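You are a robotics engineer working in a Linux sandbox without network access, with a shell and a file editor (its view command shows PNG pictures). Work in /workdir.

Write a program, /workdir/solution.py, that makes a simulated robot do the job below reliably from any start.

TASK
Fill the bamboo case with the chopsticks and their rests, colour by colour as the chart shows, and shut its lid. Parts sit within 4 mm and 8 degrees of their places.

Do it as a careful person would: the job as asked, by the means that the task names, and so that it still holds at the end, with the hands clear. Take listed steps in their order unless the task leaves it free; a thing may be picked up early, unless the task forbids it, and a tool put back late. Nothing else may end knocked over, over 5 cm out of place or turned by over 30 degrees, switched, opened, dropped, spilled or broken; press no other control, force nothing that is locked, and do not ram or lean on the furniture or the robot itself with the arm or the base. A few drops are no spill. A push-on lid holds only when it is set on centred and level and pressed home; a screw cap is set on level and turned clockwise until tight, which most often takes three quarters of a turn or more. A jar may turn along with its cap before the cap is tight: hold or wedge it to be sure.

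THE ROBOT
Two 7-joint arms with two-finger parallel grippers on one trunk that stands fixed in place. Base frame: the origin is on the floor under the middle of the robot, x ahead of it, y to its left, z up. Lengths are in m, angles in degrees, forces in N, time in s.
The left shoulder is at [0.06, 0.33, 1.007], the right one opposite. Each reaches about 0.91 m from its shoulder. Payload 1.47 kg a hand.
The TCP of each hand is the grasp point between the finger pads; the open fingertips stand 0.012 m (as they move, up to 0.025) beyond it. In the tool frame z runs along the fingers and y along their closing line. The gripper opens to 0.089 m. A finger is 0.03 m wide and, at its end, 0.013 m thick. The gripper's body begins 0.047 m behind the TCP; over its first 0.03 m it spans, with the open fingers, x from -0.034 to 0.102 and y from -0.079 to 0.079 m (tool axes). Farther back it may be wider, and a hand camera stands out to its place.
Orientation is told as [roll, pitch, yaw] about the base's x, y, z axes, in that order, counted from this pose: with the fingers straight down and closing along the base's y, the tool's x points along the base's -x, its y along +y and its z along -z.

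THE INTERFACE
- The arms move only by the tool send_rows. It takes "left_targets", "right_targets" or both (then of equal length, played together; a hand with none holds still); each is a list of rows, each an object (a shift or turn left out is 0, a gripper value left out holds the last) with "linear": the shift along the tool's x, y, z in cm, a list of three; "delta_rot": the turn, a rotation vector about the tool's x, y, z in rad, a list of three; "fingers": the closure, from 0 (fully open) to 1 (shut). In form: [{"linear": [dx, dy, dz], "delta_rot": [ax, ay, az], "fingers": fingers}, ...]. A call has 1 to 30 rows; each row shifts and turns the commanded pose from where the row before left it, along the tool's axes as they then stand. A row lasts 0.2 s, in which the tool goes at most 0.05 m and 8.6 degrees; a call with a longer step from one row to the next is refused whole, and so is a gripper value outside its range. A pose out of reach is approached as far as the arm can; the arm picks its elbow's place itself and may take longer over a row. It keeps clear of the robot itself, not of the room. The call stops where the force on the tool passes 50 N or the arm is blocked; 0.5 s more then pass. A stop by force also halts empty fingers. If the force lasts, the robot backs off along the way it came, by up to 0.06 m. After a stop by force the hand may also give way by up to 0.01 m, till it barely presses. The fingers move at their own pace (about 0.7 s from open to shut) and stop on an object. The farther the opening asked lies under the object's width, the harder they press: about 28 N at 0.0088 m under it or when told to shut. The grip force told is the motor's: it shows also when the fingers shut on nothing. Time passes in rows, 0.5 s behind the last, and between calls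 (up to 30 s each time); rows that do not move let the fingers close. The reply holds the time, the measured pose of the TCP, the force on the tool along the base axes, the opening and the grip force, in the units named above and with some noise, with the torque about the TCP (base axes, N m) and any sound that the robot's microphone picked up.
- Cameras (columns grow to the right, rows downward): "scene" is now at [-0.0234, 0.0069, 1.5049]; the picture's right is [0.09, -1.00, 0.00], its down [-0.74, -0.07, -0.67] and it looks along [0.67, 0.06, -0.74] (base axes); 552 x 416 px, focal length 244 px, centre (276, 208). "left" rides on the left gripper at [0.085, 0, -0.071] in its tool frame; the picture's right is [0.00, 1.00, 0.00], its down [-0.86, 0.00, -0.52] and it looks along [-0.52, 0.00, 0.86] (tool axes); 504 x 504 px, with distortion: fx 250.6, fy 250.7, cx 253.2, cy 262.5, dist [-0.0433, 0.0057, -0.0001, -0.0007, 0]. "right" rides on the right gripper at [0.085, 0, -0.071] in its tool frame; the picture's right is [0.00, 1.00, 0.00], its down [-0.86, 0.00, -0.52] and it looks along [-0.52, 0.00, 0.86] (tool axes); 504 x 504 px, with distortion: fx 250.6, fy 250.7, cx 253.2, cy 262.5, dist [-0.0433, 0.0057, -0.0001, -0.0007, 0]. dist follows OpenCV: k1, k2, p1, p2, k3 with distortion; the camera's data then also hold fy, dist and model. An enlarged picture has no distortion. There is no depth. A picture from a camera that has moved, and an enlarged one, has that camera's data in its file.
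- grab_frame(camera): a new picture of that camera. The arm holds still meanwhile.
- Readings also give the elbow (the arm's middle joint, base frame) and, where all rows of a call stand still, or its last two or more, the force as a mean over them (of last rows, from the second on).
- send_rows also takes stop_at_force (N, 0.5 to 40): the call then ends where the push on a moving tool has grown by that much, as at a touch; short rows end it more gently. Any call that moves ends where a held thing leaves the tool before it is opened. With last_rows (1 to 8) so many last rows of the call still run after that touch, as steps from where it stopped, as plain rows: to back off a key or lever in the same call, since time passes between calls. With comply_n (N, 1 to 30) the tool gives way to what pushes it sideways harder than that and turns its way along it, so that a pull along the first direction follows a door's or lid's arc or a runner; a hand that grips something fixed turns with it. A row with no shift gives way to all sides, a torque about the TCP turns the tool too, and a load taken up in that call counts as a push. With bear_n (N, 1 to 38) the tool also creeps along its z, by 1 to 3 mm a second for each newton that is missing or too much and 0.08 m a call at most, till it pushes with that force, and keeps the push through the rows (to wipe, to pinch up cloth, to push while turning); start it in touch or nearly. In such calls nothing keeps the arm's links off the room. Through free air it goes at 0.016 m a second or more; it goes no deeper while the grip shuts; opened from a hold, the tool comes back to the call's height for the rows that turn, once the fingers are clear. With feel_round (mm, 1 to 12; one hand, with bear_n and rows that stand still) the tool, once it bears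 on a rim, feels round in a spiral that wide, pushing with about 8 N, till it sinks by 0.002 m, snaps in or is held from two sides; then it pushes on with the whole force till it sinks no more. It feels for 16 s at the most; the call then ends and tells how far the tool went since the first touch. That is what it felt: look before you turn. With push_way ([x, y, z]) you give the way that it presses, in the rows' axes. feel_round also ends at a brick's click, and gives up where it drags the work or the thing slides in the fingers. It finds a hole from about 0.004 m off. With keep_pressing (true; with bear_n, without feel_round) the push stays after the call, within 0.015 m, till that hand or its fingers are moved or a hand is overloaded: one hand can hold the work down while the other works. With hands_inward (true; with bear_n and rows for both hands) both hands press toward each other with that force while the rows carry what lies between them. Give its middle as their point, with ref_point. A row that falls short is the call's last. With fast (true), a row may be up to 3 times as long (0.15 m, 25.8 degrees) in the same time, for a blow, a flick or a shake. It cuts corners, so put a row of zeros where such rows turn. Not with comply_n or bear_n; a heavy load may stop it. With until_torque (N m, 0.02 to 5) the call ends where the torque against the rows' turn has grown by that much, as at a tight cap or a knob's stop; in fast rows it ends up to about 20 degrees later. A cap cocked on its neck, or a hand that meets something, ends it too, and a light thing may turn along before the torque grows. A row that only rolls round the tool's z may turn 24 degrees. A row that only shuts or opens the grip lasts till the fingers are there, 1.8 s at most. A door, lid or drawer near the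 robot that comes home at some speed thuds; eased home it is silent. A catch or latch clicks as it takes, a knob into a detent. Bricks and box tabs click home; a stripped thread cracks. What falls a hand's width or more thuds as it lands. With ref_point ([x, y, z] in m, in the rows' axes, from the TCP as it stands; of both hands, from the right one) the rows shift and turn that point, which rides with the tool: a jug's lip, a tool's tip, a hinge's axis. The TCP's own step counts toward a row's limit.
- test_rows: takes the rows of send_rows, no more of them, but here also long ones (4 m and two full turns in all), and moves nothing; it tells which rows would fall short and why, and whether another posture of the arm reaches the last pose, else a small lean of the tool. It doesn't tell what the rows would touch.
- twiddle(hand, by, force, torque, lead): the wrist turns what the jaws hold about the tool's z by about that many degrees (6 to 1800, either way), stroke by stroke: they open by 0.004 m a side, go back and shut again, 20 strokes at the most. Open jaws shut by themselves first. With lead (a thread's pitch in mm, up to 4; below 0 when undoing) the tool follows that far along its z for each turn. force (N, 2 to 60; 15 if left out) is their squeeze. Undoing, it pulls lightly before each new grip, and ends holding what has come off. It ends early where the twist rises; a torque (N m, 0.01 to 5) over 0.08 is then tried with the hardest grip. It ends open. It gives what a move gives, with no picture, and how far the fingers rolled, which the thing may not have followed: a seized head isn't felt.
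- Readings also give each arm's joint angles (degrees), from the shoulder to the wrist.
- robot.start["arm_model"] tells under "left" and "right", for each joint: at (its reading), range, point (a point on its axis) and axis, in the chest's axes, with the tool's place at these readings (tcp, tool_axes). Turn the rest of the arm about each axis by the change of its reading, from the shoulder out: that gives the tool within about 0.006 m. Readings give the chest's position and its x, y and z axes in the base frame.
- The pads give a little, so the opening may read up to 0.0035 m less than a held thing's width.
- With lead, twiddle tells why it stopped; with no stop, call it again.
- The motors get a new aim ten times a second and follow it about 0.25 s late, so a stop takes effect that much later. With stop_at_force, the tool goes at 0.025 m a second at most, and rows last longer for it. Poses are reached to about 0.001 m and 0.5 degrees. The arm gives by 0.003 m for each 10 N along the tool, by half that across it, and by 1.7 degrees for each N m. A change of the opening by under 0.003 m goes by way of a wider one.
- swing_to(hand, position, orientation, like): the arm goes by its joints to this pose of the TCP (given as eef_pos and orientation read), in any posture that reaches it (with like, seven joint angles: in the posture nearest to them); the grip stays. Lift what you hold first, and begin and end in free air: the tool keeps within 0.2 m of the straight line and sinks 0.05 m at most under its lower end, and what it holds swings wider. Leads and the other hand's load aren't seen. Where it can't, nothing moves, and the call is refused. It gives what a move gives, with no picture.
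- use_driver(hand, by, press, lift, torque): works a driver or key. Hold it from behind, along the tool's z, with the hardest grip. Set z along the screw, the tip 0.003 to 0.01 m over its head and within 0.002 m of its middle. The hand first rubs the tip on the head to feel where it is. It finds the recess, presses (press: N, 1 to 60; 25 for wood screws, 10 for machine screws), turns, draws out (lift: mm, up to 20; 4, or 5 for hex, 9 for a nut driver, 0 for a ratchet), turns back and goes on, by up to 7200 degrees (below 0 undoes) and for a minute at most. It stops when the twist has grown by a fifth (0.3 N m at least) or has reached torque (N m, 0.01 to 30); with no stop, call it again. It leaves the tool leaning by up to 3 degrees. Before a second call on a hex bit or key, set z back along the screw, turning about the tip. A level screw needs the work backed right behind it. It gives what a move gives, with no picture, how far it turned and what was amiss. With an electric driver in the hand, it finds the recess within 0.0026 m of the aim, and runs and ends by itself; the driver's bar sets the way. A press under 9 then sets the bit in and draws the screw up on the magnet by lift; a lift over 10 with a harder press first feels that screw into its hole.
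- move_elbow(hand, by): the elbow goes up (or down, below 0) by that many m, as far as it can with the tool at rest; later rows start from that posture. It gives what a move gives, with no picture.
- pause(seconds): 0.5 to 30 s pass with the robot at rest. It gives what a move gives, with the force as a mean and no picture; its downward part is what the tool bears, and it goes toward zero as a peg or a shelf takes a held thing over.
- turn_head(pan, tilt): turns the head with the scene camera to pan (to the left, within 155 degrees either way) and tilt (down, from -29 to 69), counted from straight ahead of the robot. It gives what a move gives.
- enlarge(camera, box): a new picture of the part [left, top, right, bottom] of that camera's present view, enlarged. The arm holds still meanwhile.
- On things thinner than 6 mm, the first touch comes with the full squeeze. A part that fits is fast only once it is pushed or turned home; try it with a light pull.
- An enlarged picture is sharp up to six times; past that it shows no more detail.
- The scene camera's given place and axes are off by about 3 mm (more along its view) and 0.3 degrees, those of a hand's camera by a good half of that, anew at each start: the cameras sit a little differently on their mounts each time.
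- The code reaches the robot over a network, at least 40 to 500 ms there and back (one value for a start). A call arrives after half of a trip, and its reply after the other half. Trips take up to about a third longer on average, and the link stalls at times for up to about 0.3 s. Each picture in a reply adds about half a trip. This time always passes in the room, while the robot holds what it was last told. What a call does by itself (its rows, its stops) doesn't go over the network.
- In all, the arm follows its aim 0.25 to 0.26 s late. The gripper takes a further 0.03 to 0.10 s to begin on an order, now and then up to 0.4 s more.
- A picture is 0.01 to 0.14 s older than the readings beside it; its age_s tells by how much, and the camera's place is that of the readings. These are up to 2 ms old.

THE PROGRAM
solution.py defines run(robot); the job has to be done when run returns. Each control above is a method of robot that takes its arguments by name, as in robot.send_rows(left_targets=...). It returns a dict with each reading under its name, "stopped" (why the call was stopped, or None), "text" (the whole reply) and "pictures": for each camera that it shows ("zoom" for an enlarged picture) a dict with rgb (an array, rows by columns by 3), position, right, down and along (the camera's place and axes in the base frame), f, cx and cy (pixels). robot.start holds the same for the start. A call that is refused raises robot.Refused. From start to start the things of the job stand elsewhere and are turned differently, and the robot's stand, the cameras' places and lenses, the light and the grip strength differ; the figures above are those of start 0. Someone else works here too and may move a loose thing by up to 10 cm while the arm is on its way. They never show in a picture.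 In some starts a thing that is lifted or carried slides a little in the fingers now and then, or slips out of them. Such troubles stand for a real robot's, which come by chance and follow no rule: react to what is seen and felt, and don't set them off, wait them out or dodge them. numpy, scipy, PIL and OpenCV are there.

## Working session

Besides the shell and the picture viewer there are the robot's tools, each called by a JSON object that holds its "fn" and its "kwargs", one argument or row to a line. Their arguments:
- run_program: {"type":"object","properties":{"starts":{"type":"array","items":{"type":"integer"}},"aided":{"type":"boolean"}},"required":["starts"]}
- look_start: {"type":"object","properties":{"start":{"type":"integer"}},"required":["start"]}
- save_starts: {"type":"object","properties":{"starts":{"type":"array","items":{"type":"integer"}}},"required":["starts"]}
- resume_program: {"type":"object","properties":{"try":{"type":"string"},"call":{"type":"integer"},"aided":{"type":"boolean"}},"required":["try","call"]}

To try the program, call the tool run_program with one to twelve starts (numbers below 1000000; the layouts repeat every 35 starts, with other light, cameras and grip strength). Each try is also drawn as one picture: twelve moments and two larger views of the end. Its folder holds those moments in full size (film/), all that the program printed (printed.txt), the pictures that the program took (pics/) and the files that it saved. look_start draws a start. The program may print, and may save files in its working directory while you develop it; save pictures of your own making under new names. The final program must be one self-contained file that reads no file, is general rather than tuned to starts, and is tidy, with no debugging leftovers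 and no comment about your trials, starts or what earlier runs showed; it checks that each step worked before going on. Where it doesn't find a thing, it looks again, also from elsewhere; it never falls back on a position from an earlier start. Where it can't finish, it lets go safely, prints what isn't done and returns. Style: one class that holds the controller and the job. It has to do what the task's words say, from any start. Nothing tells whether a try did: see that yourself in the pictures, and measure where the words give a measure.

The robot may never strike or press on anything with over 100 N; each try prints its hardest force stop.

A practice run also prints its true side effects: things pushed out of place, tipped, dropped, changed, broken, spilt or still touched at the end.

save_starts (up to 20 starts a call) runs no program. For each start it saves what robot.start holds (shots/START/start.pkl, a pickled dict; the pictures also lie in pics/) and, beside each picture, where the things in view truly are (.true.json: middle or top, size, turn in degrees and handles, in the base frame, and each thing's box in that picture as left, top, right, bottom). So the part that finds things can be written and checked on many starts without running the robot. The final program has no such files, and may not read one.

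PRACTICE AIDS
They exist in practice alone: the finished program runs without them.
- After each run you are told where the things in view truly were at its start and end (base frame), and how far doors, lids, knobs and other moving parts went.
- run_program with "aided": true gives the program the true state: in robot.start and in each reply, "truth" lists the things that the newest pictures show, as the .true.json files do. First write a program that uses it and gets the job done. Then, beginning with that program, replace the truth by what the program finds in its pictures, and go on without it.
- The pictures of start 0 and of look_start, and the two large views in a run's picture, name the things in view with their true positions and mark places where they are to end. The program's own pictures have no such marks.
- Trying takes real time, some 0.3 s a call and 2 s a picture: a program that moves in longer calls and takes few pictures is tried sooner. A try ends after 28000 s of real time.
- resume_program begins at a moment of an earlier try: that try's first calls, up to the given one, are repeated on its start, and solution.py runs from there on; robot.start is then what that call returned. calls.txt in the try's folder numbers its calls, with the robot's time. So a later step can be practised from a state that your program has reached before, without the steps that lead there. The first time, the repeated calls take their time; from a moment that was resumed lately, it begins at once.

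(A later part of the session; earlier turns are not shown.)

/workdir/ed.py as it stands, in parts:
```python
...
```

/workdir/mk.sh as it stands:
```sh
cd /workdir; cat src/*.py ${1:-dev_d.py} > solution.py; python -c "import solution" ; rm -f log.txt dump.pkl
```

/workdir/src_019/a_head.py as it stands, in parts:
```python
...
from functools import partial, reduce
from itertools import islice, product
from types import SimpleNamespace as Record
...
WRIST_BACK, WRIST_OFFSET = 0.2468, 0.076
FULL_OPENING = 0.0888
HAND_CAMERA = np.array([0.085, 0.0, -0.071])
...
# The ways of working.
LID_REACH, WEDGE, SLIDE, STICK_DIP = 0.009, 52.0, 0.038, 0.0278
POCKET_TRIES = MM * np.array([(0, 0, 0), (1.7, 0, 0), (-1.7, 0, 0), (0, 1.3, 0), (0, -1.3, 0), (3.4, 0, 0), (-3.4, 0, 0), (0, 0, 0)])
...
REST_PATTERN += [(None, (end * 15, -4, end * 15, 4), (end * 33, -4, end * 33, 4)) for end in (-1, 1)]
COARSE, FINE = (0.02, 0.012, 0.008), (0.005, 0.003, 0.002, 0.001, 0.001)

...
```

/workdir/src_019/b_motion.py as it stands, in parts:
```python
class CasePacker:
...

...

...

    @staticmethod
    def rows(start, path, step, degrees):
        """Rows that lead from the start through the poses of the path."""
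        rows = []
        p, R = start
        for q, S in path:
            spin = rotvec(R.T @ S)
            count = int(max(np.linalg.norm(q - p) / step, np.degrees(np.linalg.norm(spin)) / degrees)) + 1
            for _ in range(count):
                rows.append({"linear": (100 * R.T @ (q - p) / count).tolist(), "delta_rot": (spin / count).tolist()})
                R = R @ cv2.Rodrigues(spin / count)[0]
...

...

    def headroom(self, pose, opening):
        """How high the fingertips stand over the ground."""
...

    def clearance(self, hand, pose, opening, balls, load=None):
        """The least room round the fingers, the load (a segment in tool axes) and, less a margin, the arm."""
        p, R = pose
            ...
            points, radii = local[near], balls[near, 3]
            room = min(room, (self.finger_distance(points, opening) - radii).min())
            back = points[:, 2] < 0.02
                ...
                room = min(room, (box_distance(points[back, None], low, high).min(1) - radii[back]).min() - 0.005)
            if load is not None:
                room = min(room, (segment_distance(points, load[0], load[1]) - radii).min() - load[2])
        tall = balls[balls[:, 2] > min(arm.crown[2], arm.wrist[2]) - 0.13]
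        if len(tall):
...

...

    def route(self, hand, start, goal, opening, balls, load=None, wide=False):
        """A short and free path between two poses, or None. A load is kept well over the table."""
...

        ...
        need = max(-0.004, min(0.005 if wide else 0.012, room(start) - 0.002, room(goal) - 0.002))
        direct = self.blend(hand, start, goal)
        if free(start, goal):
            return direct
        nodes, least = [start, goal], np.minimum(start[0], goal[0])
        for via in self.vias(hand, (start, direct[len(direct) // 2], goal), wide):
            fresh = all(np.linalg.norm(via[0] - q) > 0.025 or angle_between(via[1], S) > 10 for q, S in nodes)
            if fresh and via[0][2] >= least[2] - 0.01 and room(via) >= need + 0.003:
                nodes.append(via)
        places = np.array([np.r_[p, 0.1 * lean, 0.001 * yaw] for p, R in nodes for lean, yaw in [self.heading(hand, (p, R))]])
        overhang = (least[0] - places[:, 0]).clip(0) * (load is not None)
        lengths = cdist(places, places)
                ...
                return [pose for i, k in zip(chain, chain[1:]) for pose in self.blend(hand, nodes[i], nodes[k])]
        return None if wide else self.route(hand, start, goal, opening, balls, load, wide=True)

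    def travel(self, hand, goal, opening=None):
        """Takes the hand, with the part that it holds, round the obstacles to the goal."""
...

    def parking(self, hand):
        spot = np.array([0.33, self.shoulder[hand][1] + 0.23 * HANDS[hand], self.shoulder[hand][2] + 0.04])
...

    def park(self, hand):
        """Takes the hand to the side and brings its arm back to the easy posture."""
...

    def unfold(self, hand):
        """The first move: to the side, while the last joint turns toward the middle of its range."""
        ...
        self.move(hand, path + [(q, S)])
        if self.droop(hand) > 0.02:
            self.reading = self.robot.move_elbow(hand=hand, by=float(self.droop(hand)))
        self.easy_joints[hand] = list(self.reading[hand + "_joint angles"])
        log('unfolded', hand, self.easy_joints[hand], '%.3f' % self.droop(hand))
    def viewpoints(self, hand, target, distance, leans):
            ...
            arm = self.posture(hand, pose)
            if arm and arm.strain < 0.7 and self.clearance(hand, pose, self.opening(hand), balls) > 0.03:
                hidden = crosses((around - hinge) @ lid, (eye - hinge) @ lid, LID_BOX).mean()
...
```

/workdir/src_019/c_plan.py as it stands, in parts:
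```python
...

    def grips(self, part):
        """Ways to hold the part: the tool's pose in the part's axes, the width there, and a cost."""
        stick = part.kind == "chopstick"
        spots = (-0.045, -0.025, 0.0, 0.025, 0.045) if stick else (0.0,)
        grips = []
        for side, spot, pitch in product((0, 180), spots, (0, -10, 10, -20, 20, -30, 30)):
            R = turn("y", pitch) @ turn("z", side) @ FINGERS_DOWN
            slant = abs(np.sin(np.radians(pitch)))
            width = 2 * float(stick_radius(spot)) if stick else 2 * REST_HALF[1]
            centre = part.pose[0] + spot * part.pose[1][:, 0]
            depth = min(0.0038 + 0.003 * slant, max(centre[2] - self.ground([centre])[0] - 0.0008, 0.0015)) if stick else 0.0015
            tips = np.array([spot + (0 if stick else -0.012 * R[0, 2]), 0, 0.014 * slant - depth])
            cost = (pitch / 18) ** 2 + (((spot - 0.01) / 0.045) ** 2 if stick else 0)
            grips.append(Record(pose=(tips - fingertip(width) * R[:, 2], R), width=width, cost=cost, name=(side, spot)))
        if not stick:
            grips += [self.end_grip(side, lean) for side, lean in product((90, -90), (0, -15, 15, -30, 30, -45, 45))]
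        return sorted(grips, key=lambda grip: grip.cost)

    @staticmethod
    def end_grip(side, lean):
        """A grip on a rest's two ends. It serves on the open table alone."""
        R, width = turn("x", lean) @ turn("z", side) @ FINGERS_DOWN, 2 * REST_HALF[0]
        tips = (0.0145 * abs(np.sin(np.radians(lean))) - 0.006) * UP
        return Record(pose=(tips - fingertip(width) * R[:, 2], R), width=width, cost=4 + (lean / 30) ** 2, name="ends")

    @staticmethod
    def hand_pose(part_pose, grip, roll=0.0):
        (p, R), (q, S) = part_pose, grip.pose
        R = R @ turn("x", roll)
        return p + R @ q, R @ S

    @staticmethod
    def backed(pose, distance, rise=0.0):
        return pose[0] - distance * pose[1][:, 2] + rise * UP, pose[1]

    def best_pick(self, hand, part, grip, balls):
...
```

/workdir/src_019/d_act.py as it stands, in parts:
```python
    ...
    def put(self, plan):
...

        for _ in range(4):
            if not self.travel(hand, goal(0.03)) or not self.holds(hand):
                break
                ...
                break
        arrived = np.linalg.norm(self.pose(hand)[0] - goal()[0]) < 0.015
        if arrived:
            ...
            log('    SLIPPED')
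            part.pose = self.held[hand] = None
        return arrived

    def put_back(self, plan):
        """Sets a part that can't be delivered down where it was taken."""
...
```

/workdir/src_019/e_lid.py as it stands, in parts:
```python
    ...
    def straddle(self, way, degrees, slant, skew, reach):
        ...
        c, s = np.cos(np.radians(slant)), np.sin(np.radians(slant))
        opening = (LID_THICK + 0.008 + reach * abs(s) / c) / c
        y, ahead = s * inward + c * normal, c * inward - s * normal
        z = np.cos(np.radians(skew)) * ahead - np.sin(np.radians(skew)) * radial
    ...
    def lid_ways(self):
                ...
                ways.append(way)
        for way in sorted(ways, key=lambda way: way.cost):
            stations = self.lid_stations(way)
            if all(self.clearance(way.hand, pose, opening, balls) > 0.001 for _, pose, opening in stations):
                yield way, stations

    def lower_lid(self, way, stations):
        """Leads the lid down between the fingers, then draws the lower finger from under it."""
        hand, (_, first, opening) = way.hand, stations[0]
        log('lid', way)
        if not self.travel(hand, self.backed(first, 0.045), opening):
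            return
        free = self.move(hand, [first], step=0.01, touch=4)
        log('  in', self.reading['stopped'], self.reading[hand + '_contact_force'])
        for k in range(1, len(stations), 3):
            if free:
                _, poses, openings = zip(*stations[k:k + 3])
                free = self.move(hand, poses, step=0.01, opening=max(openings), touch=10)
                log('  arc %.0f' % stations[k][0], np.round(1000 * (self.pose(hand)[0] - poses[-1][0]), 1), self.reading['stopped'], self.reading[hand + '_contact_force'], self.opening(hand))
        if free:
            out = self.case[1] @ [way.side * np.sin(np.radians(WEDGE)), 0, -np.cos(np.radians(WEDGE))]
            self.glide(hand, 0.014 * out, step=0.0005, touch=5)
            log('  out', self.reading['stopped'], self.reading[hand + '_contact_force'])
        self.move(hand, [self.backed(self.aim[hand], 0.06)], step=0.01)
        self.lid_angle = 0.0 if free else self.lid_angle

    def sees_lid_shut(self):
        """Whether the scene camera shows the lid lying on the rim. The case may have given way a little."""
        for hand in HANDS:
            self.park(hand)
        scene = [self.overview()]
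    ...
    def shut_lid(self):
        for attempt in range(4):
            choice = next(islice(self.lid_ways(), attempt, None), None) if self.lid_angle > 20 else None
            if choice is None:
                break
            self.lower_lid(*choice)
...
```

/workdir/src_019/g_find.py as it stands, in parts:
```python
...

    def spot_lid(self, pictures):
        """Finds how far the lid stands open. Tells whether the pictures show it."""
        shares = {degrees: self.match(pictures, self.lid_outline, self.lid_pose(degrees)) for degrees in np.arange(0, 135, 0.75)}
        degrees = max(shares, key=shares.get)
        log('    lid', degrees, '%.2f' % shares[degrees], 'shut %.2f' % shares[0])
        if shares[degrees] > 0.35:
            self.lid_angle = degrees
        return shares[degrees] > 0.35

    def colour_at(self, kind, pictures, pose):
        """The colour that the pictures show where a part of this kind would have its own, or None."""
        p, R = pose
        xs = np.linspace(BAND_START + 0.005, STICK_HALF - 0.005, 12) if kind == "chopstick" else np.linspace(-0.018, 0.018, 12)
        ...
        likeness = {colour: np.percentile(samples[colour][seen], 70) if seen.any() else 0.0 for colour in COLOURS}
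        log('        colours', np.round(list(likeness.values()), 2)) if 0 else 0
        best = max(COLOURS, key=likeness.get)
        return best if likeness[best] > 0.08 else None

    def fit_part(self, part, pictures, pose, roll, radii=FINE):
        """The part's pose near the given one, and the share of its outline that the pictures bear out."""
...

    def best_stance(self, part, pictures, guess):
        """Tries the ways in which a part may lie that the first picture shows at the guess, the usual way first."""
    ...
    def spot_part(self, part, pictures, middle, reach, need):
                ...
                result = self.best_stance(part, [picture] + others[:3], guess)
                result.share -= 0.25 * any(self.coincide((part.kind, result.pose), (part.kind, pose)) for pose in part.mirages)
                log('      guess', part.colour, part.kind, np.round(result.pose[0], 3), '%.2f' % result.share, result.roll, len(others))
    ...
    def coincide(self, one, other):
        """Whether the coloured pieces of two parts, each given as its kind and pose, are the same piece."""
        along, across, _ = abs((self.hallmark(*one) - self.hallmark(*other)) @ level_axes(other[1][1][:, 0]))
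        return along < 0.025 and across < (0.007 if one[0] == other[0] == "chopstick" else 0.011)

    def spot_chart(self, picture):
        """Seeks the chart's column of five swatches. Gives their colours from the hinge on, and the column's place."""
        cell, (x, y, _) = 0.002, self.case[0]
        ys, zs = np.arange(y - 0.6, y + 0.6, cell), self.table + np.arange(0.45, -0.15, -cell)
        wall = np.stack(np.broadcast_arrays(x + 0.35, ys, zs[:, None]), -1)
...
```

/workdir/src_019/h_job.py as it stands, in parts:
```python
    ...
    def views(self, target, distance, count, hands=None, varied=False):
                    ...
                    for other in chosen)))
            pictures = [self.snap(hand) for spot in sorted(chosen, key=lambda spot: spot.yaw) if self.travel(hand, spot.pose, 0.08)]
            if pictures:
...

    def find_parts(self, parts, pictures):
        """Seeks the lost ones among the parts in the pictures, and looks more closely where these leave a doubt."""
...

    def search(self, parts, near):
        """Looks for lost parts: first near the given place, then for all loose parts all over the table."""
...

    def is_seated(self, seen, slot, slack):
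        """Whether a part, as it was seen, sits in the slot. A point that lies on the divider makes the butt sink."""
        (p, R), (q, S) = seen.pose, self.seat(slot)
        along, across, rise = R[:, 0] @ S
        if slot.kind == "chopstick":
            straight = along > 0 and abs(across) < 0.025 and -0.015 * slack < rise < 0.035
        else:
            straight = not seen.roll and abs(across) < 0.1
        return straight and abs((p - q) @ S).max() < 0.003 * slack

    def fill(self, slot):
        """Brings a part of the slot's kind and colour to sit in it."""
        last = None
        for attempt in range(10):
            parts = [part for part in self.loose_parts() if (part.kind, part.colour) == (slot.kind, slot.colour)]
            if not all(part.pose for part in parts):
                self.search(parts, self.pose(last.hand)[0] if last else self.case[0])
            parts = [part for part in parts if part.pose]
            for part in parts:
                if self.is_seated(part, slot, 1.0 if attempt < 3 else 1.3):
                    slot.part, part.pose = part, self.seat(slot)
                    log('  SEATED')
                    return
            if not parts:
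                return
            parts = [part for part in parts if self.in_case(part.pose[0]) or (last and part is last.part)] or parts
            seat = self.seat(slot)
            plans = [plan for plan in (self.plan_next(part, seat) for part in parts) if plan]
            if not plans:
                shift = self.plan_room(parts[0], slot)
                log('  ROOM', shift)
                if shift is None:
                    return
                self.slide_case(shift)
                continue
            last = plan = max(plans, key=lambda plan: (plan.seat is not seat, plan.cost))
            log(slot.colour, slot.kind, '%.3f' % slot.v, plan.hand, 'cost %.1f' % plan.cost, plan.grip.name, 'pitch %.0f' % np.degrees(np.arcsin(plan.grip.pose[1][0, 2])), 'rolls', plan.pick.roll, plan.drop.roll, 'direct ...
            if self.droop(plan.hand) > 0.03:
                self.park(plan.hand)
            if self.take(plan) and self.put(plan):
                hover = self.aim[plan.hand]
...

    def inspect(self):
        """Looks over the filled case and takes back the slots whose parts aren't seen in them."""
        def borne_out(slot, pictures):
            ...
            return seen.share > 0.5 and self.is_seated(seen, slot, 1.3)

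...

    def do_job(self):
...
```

```bash
cd /workdir; cat > /tmp/e1.py <<'E'
import sys; sys.path.insert(0,'/workdir')
from ed import *
# ---- clearance with a solid gap
cut('b','    @staticmethod\n    def finger_distance','    def headroom','''    @staticmethod
    def finger_distance(local, opening, solid):
        """Distances of points, given in tool axes, from the two fingers and, if solid, the gap between them."""
        tip = fingertip(opening)
        folded = np.column_stack([abs(local[:, :2]), local[:, 2]])
        thickness = 0.010 + np.clip(0.25 * (tip - local[:, 2]), 0, 0.0033)
        high = np.column_stack(np.broadcast_arrays(0.0155, opening / 2 + thickness, tip))
        return box_distance(folded, np.array([-1, -1 if solid else opening / 2, -0.05]), high)

''')
sub('b','''balls, load=None):
        """The least room round the fingers, the load (a segment in tool axes) and, less a margin, the arm."""''',
'''balls, moving=False):
        """The least room round the fingers and, less a margin, the arm. On the move, the hand's load counts too."""''')
sub('b','self.finger_distance(points, opening) - radii','self.finger_distance(points, opening, moving) - radii')
sub('b','''            if load is not None:
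                room = min(room, (segment_distance(points, load[0], load[1]) - radii).min() - load[2])
''','''            if moving and self.held[hand]:
                a, b, radius = self.load(self.held[hand])
                room = min(room, (segment_distance(points, a, b) - radii).min() - radius)
''')
cut('b','    def route(self','        direct = self.blend','''    def route(self, hand, start, goal, opening, wide=False):
        """A short and free path between two poses, or None. A load is kept well over the table."""
        def room(pose):
            return self.clearance(hand, pose, opening, balls, moving=True)

        def need(pose):
            eased = [least + 0.1 * np.linalg.norm(pose[0] - p) + 0.00005 * angle_between(pose[1], R) for (p, R), least in ends]
            return min(0.005 if wide else 0.012, *eased)

        def free(a, b):
            path = self.blend(hand, a, b)
            return all(room(pose) >= need(pose) for pose in path[2::4] + path[::4] + path[1::2])

        balls = self.obstacles(without=self.held[hand])
        if room(goal) < -0.001:
            return None
        ends = [(pose, max(-0.004, room(pose) - 0.002)) for pose in (start, goal)]
''')
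sub('b','nodes, least = [start, goal], np.minimum(start[0], goal[0])','nodes, corner = [start, goal], np.minimum(start[0], goal[0])')
sub('b','via[0][2] >= least[2] - 0.01 and room(via) >= need + 0.003','via[0][2] >= corner[2] - 0.01 and room(via) >= need(via) + 0.003')
sub('b','(least[0] - places[:, 0]).clip(0) * (load is not None)','(corner[0] - places[:, 0]).clip(0) * bool(self.held[hand])')
sub('b','self.route(hand, start, goal, opening, balls, load, wide=True)','self.route(hand, start, goal, opening, wide=True)')
cut('b','    def travel(self','    def parking','''    def in_reach(self, hand, path):
        """Whether the robot expects the arm to follow the path, from the posture that it is in."""
        rows = self.rows(self.aim[hand], path[::-(len(path) // 29 + 1)][::-1], 2.0, 181.0)
        with suppress(self.robot.Refused):
            text = self.robot.test_rows(**{hand + "_targets": rows})["text"]
            if "fall short" in text: log('    OUT OF REACH', len(rows), text, self.reading[hand + '_joint angles'], '%.3f' % self.droop(hand))
            return "fall short" not in text
        return False

    def travel(self, hand, goal, opening=None):
        """Takes the hand round the obstacles to the goal, where its fingers have this opening. Tells whether it came there."""
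        for other in HANDS:
            if other != hand and not np.allclose(goal[0], self.parking(hand)[0]) and not self.park(other):
                return False
        if opening and opening < self.opening(hand) - 0.001:
            self.set_fingers(hand, opening)
        path = self.route(hand, self.aim[hand], goal, self.opening(hand))
        if path is None: log('    NO ROUTE', hand, self.aim[hand][0], goal[0])
        if path is None or not (self.in_reach(hand, path) or self.lift_elbow(hand) and self.in_reach(hand, path)):
            return False
        if not self.move(hand, path):
            if self.reading["stopped"] and (self.holds(hand) or not self.held[hand]):
                raise InterruptedError("the %s hand bumped into something" % hand)
            return False
        if opening and opening > self.opening(hand) + 0.001:
            self.set_fingers(hand, opening)
        return True

''')
cut('b','    def park(self','    def unfold','''    def lift_elbow(self, hand):
        """Lifts the elbow if it hangs low. Tells whether it did."""
        droop = float(self.droop(hand))
        if droop > 0.02:
            with suppress(self.robot.Refused):
                self.reading = self.robot.move_elbow(hand=hand, by=droop)
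                log('    elbow', '%.3f -> %.3f' % (droop, self.droop(hand)))
                return True
        return False

    def park(self, hand):
        """Takes the empty hand to the side and brings its arm back to the easy posture. Tells whether it is there."""
        p, _ = goal = self.parking(hand)
        for _ in range(4):
            if np.linalg.norm(self.aim[hand][0] - p) < 0.02 or self.travel(hand, goal):
                break
            self.move(hand, [self.backed(self.aim[hand], 0.03, 0.06)], touch=15)
        strayed = abs(np.subtract(self.reading[hand + "_joint angles"], self.easy_joints[hand])).max() > 40
        if strayed and self.aim[hand][0][2] > p[2] - 0.05:
            with suppress(self.robot.Refused):
                self.reading = self.robot.swing_to(hand=hand, position=p.tolist(), orientation=[0.0, 0.0, 180.0], like=self.easy_joints[hand])
                self.aim[hand] = self.pose(hand)
                log('    swung', self.reading[hand + '_joint angles'], '%.3f' % self.droop(hand), self.reading['stopped'])
        return np.linalg.norm(self.aim[hand][0] - p) < 0.02

''')
sub('b','''        if self.droop(hand) > 0.02:
            self.reading = self.robot.move_elbow(hand=hand, by=float(self.droop(hand)))
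        self.easy''','''        self.lift_elbow(hand)
        self.easy''')
sub('b','self.clearance(hand, pose, self.opening(hand), balls) > 0.03','self.clearance(hand, pose, WIDE, balls, moving=True) > 0.03')
sub('a','FULL_OPENING = 0.0888','FULL_OPENING, WIDE = 0.0888, 0.08')
sub('h','self.travel(hand, spot.pose, 0.08)','self.travel(hand, spot.pose, WIDE)')
sub('a','LID_REACH, WEDGE, SLIDE, STICK_DIP = 0.009, 52.0, 0.038, 0.0278','LID_REACH, WEDGE, NOTCH, SLIDE, STICK_DIP, PATIENCE = 0.009, 52.0, 0.007, 0.038, 0.0278, 3000')
sub('a','from itertools import islice, product','from itertools import groupby, islice, product')

# ---- grips
cut('c','    def grips(self','    @staticmethod\n    def hand_pose','''    def grips(self, part):
        """Ways to hold the part, cheapest first: the tool's pose in the part's axes, and the width there."""
        sides, pitches = (0, 180), (0, -10, 10, -20, 20, -30, 30)
        if part.kind == "chopstick":
            grips = [self.stick_grip(part, *way) for way in product(sides, pitches, (-0.045, -0.025, 0.0, 0.025, 0.045))]
        else:
            grips = [self.side_grip(*way) for way in product(sides, pitches, (0.0, -0.015, 0.015))]
            grips += [self.end_grip(*way) for way in product((90, -90), (0, -15, 15, -30, 30, -45, 45), (0.0, -0.005, 0.005, -0.01, 0.01))]
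        return sorted(grips, key=lambda grip: grip.cost)

    @staticmethod
    def grip(name, R, tips, width, cost):
        return Record(name=name, pose=(tips - fingertip(width) * R[:, 2], R), width=width, cost=cost)

    def stick_grip(self, part, side, pitch, spot):
        """The pads hold a tapered stick with their corners toward the butt: these have to reach under its axis."""
        R = turn("y", pitch) @ turn("z", side) @ FINGERS_DOWN
        slant, rise = abs(R[0, 2]), max(R[0, 2], 0.0)
        centre = part.pose[0] + spot * part.pose[1][:, 0]
        depth = np.clip(centre[2] - self.ground([centre])[0] - 0.0008, 0.0015, min(0.004 + 0.003 * slant + 0.02 * rise, 0.009))
        cost = (pitch / 18) ** 2 + ((spot - 0.01) / 0.045) ** 2 + 4 * (rise > 0.1 and depth - 0.0285 * rise < 0.002)
        return self.grip((side, spot), R, np.array([spot, 0, 0.014 * slant - depth]), 2 * float(stick_radius(spot)), cost)

    def side_grip(self, side, pitch, spot):
        R = turn("y", pitch) @ turn("z", side) @ FINGERS_DOWN
        tips = np.array([spot - 0.012 * R[0, 2], 0, 0.014 * abs(R[0, 2]) - 0.0015])
        return self.grip((side, spot), R, tips, 2 * REST_HALF[1], (pitch / 18) ** 2 + 400 * abs(spot))

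    def end_grip(self, side, lean, spot=0.0):
        """A grip on a rest's two ends. The fingers don't fit into a pocket that way."""
        R = turn("x", lean) @ turn("z", side) @ FINGERS_DOWN
        tips = np.array([0, spot, 0.0145 * abs(R[1, 2]) - 0.006])
        return self.grip("ends", R, tips, 2 * REST_HALF[0], 4 + (lean / 30) ** 2 + 400 * abs(spot))

''')

# ---- put: never wander with a load
cut('d','        for _ in range(4):\n            if not self.travel(hand, goal(0.03))','        arrived = np','''        case_stands = True
        for _ in range(4):
            if not self.travel(hand, goal(0.03)) or not self.holds(hand):
                break
            part.pose = self.carried(hand)
            if not in_case:
                self.creep(hand, goal(), UP, touch=3, stages=(0.012,))
                break
            case_stands = self.track_case([self.snap(hand)]) or self.track_case([self.snap(hand)], FINE, 0.003)
            if not case_stands:
                break
            if np.linalg.norm(goal(0.03)[0] - self.aim[hand][0]) < 0.008:
                self.move(hand, [goal(0.022)], step=0.01)
                self.lower(hand, goal(), drop.pose[0][2])
                break
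''')
sub('d','''            part.pose = self.held[hand] = None
        return arrived''','''            part.pose = self.held[hand] = None
        if not case_stands:
            self.regain_case()
        return arrived''')

# ---- lid
sub('e','''        opening = (LID_THICK + 0.008 + reach * abs(s) / c) / c
''','''        # The opening changes by whole notches: a small change goes by way of a wider opening, and the lid would fall.
        opening = NOTCH * np.ceil((LID_THICK + 0.0075 + reach * abs(s) / c) / c / NOTCH)
''')
cut('e','        for way in sorted(ways','    def sees_lid_shut','''        for way in sorted(ways, key=lambda way: way.cost):
            stations = self.lid_stations(way)
            if all(self.clearance(way.hand, pose, opening, balls) > 0.001 for _, pose, opening in stations):
                _, poses, openings = zip(*stations)
                approach = self.route(way.hand, self.aim[way.hand], self.backed(poses[0], 0.045), openings[0])
                if approach and self.in_reach(way.hand, approach + [*poses, self.backed(poses[-1], 0.06)]):
                    yield way, stations

    def lower_lid(self, way, stations):
        """Leads the lid down between the fingers, then draws the lower finger from under it."""
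        hand, (_, first, opening) = way.hand, stations[0]
        log('lid', way)
        if not self.travel(hand, self.backed(first, 0.045), opening):
            return
        free = self.move(hand, [first], step=0.01, touch=4)
        log('  in', self.reading['stopped'], self.reading[hand + '_contact_force'])
        for notch, stretch in groupby(stations[1:], key=lambda station: station[2]):
            poses = [pose for _, pose, _ in stretch]
            free = free and self.move(hand, poses, step=0.01, opening=None if notch == opening else notch, touch=10)
            opening = notch
            log('  arc', len(poses), np.round(1000 * (self.pose(hand)[0] - poses[-1][0]), 1), self.reading['stopped'], self.reading[hand + '_contact_force'], self.opening(hand))
        if free:
            out = self.case[1] @ [way.side * np.sin(np.radians(WEDGE)), 0, -np.cos(np.radians(WEDGE))]
            self.glide(hand, 0.014 * out, step=0.0005, touch=5)
            log('  out', self.reading['stopped'], self.reading[hand + '_contact_force'])
        self.move(hand, [self.backed(self.aim[hand], 0.06)], step=0.01)
        self.lid_angle = 0.0 if free else self.lid_angle

''')
sub('e','''        for attempt in range(4):
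            choice''','''        for attempt in range(4):
            for hand in HANDS:
                self.park(hand)
            choice''')

# ---- finding
cut('g','    def spot_lid','    def colour_at','''    def spot_lid(self, pictures):
        """Notes how far the lid stands open, if the pictures show it. Most often it leans on its stop."""
        shares, before = {}, self.lid_angle
        for self.lid_angle in np.arange(LID_OPEN, -1, -1):
            shares[self.lid_angle] = self.match(pictures, self.lid_outline, self.lid_pose(self.lid_angle))
            if shares[LID_OPEN] > 0.5:
                break
        best = max(shares, key=shares.get)
        log('    lid', best, '%.2f' % shares[best])
        self.lid_angle = best if shares[best] > 0.35 else before

''')
sub('g',"        log('        colours', np.round(list(likeness.values()), 2)) if 0 else 0\n",'')
cut('g','    def fit_part','    def best_stance','''    def stands_out(self, picture, pose):
        """How well a black rest at this pose is set off all round. A shadow or a piece of a bar is not."""
        p, R = pose
        corners = p + (np.array(list(product((-1, 1), repeat=3))) * (REST_HALF - 0.001 * UP)) @ R.T
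        hull = cv2.convexHull(np.float32(self.project(picture, corners)))[:, 0]
        span = max(0.0025 * picture.focal[0] / np.linalg.norm(p - picture.eye), 2.0)
        contrasts = []
        for a, b in zip(hull, np.roll(hull, -1, 0)):
            outward = span * unit((b - a)[::-1] * [1, -1])
            outward *= np.sign(outward @ (a - hull.mean(0)))
            border = line(a, b, span)[None]
            dark, light = (self.sample(image, border - outward) - self.sample(image, border + outward) for image in (picture.like["black"], picture.light))
            contrasts.extend(np.maximum(dark, 0.7 * abs(light))[0, 1:-1])
        return np.percentile(contrasts or [0.0], 15)

    def fit_part(self, part, pictures, pose, roll, radii=FINE):
        """The part's pose near the given one, and the share of its outline that the pictures bear out."""
        outline = partial(self.part_outline, part, roll)
        sights = unit((np.array([picture.eye for picture in pictures]) - pose[0]) @ pose[1] * [0, 1, 1])
        depth = (sights @ sights.T).min() < np.cos(np.radians(12))
        leeway = (0.01, 0.01, 0.005 * depth, 0, 0.05 * depth, 0.1) if part.kind == "chopstick" else (0.01, 0.01, 0.0005, 0, 0, 0.3)
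        pose = self.fit(pictures, outline, pose, leeway, radii)
        share = self.match(pictures, outline, pose) * (1 if self.colour_at(part.kind, pictures, pose) == part.colour else 0.4)
        if (part.kind, part.colour) == ("rest", "black") and not self.in_case(pose[0]):
            contrasts = [self.stands_out(picture, pose) for picture in pictures if self.in_sight(picture, pose[0][None] + 0.008 * UP)[0]]
            share *= np.clip(np.mean(contrasts or [0.0]) / 0.09, 0, 1)
        return Record(share=share, pose=pose, roll=roll)

''')
sub('g','''                result.share -= 0.25 *''','''                result.share = result.share if others else min(result.share - 0.1, DOUBTFUL - 0.01)
                result.share -= 0.25 *''')
sub('a','COARSE, FINE =','DOUBTFUL = 0.7\nCOARSE, FINE =')
cut('g','        along, across, _ = abs((self.hallmark','    def spot_chart','''        along, across, _ = abs((self.hallmark(*one) - self.hallmark(*other)) @ level_axes(other[1][1][:, 0]))
        if one[0] == other[0] == "chopstick":
            parallel = one[1][1][:, 0] @ other[1][1][:, 0] > 0.998
            return along < (0.2 if parallel else 0.055) and across < 0.007
        return along < 0.025 and across < 0.011

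''')

# ---- job
cut('h','    def find_parts','    def search','''    def confirm(self, part):
        """Looks at the part from close by. Tells whether it is there."""
        guess = part.pose
        log('  CLOSER')
        if not self.spot_part(part, self.views(guess[0], 0.22, 2), guess[0], 0.06, 0.55):
            log('  MIRAGE', part.colour, part.kind, guess[0])
            part.mirages.append(guess)
        return part.pose is not None

    def find_parts(self, parts, pictures):
        """Seeks the lost ones among the parts in the pictures, and looks more closely where these leave a doubt."""
        middle = np.array([self.far_edge - 0.3, self.case[0][1]])
        for part in sorted((part for part in parts if not part.pose), key=lambda part: part.colour == "black"):
            for _ in range(2):
                if not 0 < self.spot_part(part, pictures, middle, np.array([0.3, 0.55]), 0.5) < DOUBTFUL or self.confirm(part):
                    break
            if part.pose: log('  known', part.colour, part.kind, np.round(part.pose[0], 3), part.roll, self.err(part, part.pose))
        return all(part.pose for part in parts)

''')
cut('h','    def is_seated','    def inspect','''    def is_seated(self, seen, slot, slack):
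        """Whether a part, as it was seen, sits in the slot: neither end lies aside, or up on a wall."""
        (p, R), (q, S) = seen.pose, self.seat(slot)
        half, stray = (STICK_HALF, 0.004) if slot.kind == "chopstick" else (REST_HALF[0], 0.0045)
        middle, way = (p - q) @ S, half * R[:, 0] @ S
        if seen.roll or (slot.kind == "chopstick" and way[0] < 0):
            return False
        _, aside, high = np.array([1, abs(middle[1]), middle[2]]) + abs(way)
        return abs(middle[:2]).max() < 0.003 * slack and aside < stray * slack and high < (0.0045 if slot.kind == "chopstick" else 0.003)

    def candidates(self, slot, near):
        """The loose parts that suit the slot. Lost ones are sought, first near the given place."""
        parts = [part for part in self.loose_parts() if (part.kind, part.colour) == (slot.kind, slot.colour)]
        if not all(part.pose for part in parts):
            self.search(parts, near)
        return [part for part in parts if part.pose]

    def fill(self, slot):
        """Brings a part of the slot's kind and colour to sit in it."""
        last, stuck = None, False
        for attempt in range(12):
            parts = self.candidates(slot, self.pose(last.hand)[0] if last else self.case[0])
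            for part in parts:
                if self.is_seated(part, slot, 1.5 if stuck else 1.0 if attempt < 3 else 1.3):
                    slot.part, part.pose = part, self.seat(slot)
                    log('  SEATED')
                    return
            if not parts or self.reading["clock"] > PATIENCE:
                return
            parts = [part for part in parts if self.in_case(part.pose[0]) or (last and part is last.part)] or parts
            seat = self.seat(slot)
            plans = [plan for plan in (self.plan_next(part, seat) for part in parts) if plan]
            if plans:
                last = max(plans, key=lambda plan: (plan.seat is not seat, plan.cost))
                plan = last; log(slot.colour, slot.kind, '%.3f' % slot.v, plan.hand, 'cost %.1f' % plan.cost, plan.grip.name, 'pitch %.0f' % np.degrees(np.arcsin(plan.grip.pose[1][0, 2])), 'rolls', plan.pick.roll, plan.drop.roll, 'direct' if plan.seat is seat else 'STOPOVER', 'clock', self.reading['clock'], '%.0f' % (time.time() - T0), 'droop %.3f' % self.droop(plan.hand))
                self.carry_out(last)
            elif not stuck:
                self.confirm(parts[0])
            elif not self.make_room(parts[0], slot):
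                return
            stuck = not plans and not stuck and parts[0].pose is not None

    def carry_out(self, plan):
        """Moves the part as planned, and looks how it lies then."""
        hand, part = plan.hand, plan.part
        if self.droop(hand) > 0.03 or part.failures[hand, plan.grip.name]:
            self.park(hand)
        if self.take(plan) and self.put(plan):
            hover = self.aim[hand]
            self.examine(hand, part, [hover, self.aside(hand, part, hover, self.opening(hand))])

    def make_room(self, part, slot):
        """Shifts the case so that the part can be brought to its slot. Tells whether there was a way."""
        shift = self.plan_room(part, slot)
        log('  ROOM', shift)
        if shift is not None:
            self.slide_case(shift)
        return shift is not None

''')
sub('h','self.is_seated(seen, slot, 1.3)','self.is_seated(seen, slot, 1.5)')
cut('h','    def do_job',None,'''    def withdraw(self):
        """Lets go of what the hands hold and takes them away from the work."""
        for hand in HANDS:
            if self.held[hand]:
                self.set_down(hand)
        for hand in HANDS if self.case else ():
            if np.linalg.norm(self.aim[hand][0] - self.parking(hand)[0]) > 0.02:
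                self.move(hand, [self.backed(self.aim[hand], 0.04, 0.08)], touch=15)
                self.park(hand)

    def do_job(self):
        """Does the job. After a bump it draws back, looks anew and goes on."""
        for _ in range(4):
            try:
                self.withdraw()
                if self.home is None:
                    self.survey()
                else:
                    self.regain_case()
                self.pack()
                self.shut_lid()
                print("Done: the case is packed and its lid is shut.")
                return
            except (InterruptedError, RuntimeError, self.robot.Refused) as error:
                trouble = error
                log('TROUBLE', error)
            if not isinstance(trouble, InterruptedError):
                break
        with suppress(InterruptedError, self.robot.Refused):
            self.withdraw()
        log('NOT DONE', trouble)
        print("Not done: %s. %d of %d parts are packed and the lid isn't shut."
              % (trouble, len(self.parts) - len(self.loose_parts()), len(self.parts)))
''')
E
python /tmp/e1.py && sh mk.sh
python - <<'E'
s=open('/workdir/t_plan.py').read()
s=s.replace("""            if not j.route(p.hand,j.backed(j.backed(pick,0,0.012),0.04),goal,p.grip.width,j.obstacles(without=p.part),j.load(p.part)): o.append('NOROUTE')
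""","""            j.held[p.hand]=p.part
            if not j.route(p.hand,j.backed(j.backed(pick,0,0.012),0.04),goal,p.grip.width): o.append('NOROUTE')
            j.held[p.hand]=None
""").replace("p.pick.opening,j.obstacles())","p.pick.opening)")
s=s.replace("p.hand[0],p.cost))","p.hand[0],p.cost)+('+' if p.grip.pose[1][0,2]>0.1 and slot.kind!='rest' else ''))")
open('/workdir/t_plan.py','w').write(s)
E
(python t_plan.py 0 1 2 3 4 5 6 7 8 > o1.txt 2>&1 &) ; python t_plan.py 19 26 34 9 10 11 12 13 > o2.txt 2>&1; cat o1.txt o2.txt
```

```text
0 21s r2 l3 l7 r1 l3 l0 l1+ r3 via[ 0.1  -0.15]r0 l0 r1 l3 l0 r3 l4 l0
1 29s l1 r3 l7 r1 l3 l0 r1 l4 l2 l1 r3 l0 r1 l3 l0
2 26s l1 r3 l7 r1 l3 l0 r1 l3 r3 l1 r3 l0 r1 l3 l1
3 32s l1 r3 l7 r1 l4 l0 r1 l4 l0 l1 r3 l0 r1 l3 l0
4 32s r2 l3 l7 r1 l4 l0 r1 l4 l0 r1 l4 l0 r2 l3 l0
5 64s l3 l3 l7 l4 l5 l0 l2 l3 l0 l2 SLIDE[ 0. -4.] l4 via[-0.11 -0.15]l5 l0 l2 l3 l0
6 20s l2 r3 l7 l1+ r3 l1 l1+ r3 r9 l1+ r3 l0 r2 l4 l1
7 29s l1 r3 l7 r1 l3 l0 l1 r3 l1 l1 r3 l0 l1 r3 l0
8 87s via[ 0.03 -0.07]r4 l2 l4 l7 via[ 0.03 -0.07]r3 l1+ l6 l0 via[ 0.03 -0.07]r3 l1+ l3 r3 via[ 0.03 -0.07]r4 l1+ SLIDE[-0. -4.] l7 l1 via[ 0.03 -0.07]r3 l3 l4 l0
19 89s l2 l3 via[-0.   -0.08]l4 l11 l1 l3 l0 l1 l3 l0 l2 l3 l0 l2 l3 l3
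26 38s r4 l3 l7 r2+ l4 l0 r2+ l4 l0 l2+ r4 via[-0.11 -0.22]l7 l0 r4 l3 r0
34 76s l5 l3 l7 l5 l6 l1 via[ 0.03 -0.07]r5 l1 l3 l0 l3 SLIDE[ 0. -4.] l7 l1 l3 l3 l0
9 32s l2 l4 l7 l1 l4 l0 l1 l5 l0 l1 r3 l0 l1 l3 l0
10 25s l1 r3 l7 r1 l3 l0 r1 l3 r3 l1 r3 l0 r1 l3 l1
11 44s r1 l3 l7 l1 r3 l0 l1 r4 r0 l1+ r4 l0 l1 r3 r0
12 36s r2 l3 l7 l1 r3 l0 r1 l4 l0 l2 r3 l0 r2 l3 l0
13 36s l1 r3 l7 l1 r3 l0 l1 r3 r1 l1 r4 l0 l1 r3 l0
```

```bash
cd /workdir; python - <<'E'
from ed import *
sub('h','or part.failures[hand, plan.grip.name]:','or part.failures:')
E
sh mk.sh; python -m pyflakes solution.py 2>/dev/null | head; cat > t_lid.py <<'E'
from offline import *
class R:
    Refused=KeyError
    def test_rows(self,**k): 
        r=list(k.values())[0]; self.n=(len(r),round(sum(np.linalg.norm(x['linear']) for x in r)),round(np.degrees(sum(np.linalg.norm(x['delta_rot']) for x in r)))); return {'text':'ok'}
for s in map(int,sys.argv[1:]):
    j=make(s); j.robot=R(); t=time.time()
    for slot in j.slots:
        slot.part=[p for p in j.loose_parts() if (p.kind,p.colour)==(slot.kind,slot.colour)][0]
    j.place_case(j.case); j.aim={h:j.parking(h) for h in HANDS}; o=[]
    for w,st in islice(j.lid_ways(),3): o.append('%s %d %d %.2f %d %d %d c%.1f %s'%(w.hand[0],w.side,w.facing,w.radius,w.slant,w.skew,w.last_skew,w.cost,j.robot.n))
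    print(s,'%.0fs'%(time.time()-t),' | '.join(o),flush=True)
print([round(1000*o) for _,_,o in st])
E
python t_lid.py 0 1 5 6 8 19 26 34
```

```text
0 1s l -1 1 0.18 -40 0 30 c1.8 (21, 101, 323) | l -1 1 0.18 -55 0 30 c2.1 (21, 102, 338) | r 1 -1 0.18 -55 0 30 c2.4 (21, 112, 332)
1 2s r 1 -1 0.18 -25 25 -30 c1.5 (29, 107, 291) | r 1 -1 0.18 -25 0 -30 c1.5 (21, 106, 304) | r 1 -1 0.18 -40 25 -30 c1.9 (20, 105, 314)
5 3s l -1 1 0.18 0 0 -30 c0.6 (24, 62, 339) | l -1 1 0.18 0 25 -30 c0.7 (22, 61, 321) | l -1 1 0.14 0 0 -30 c1.2 (26, 62, 337)
6 1s r 1 -1 0.18 -40 0 30 c2.0 (21, 108, 322) | l -1 1 0.18 -55 0 30 c2.2 (21, 105, 334) | r 1 -1 0.18 -55 0 30 c2.5 (21, 109, 336)
8 1s l -1 1 0.18 0 0 -30 c0.6 (23, 74, 330) | l -1 1 0.18 0 25 -30 c0.7 (22, 73, 311) | l -1 1 0.14 0 0 -30 c1.2 (23, 68, 328)
19 4s l 1 -1 0.18 0 0 -30 c0.6 (24, 97, 355) | l 1 -1 0.18 0 25 -30 c0.7 (22, 96, 321) | l 1 -1 0.14 0 0 -30 c1.2 (24, 91, 402)
26 11s l -1 1 0.18 0 25 -30 c0.9 (22, 75, 328) | l -1 1 0.18 -25 0 -30 c0.9 (26, 87, 359) | r -1 1 0.18 -25 25 -30 c1.2 (23, 124, 358)
34 6s l -1 1 0.18 0 25 -30 c0.7 (22, 64, 324) | l -1 1 0.18 -40 0 -30 c1.2 (20, 70, 342) | l -1 1 0.14 0 0 -30 c1.2 (27, 64, 339)
[14, 14, 21, 21, 21, 21, 21, 21, 21, 21, 21, 21, 21, 21, 28, 28, 28, 28, 28, 28, 35, 35, 35, 42, 42, 42, 42, 42, 42, 42]
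```

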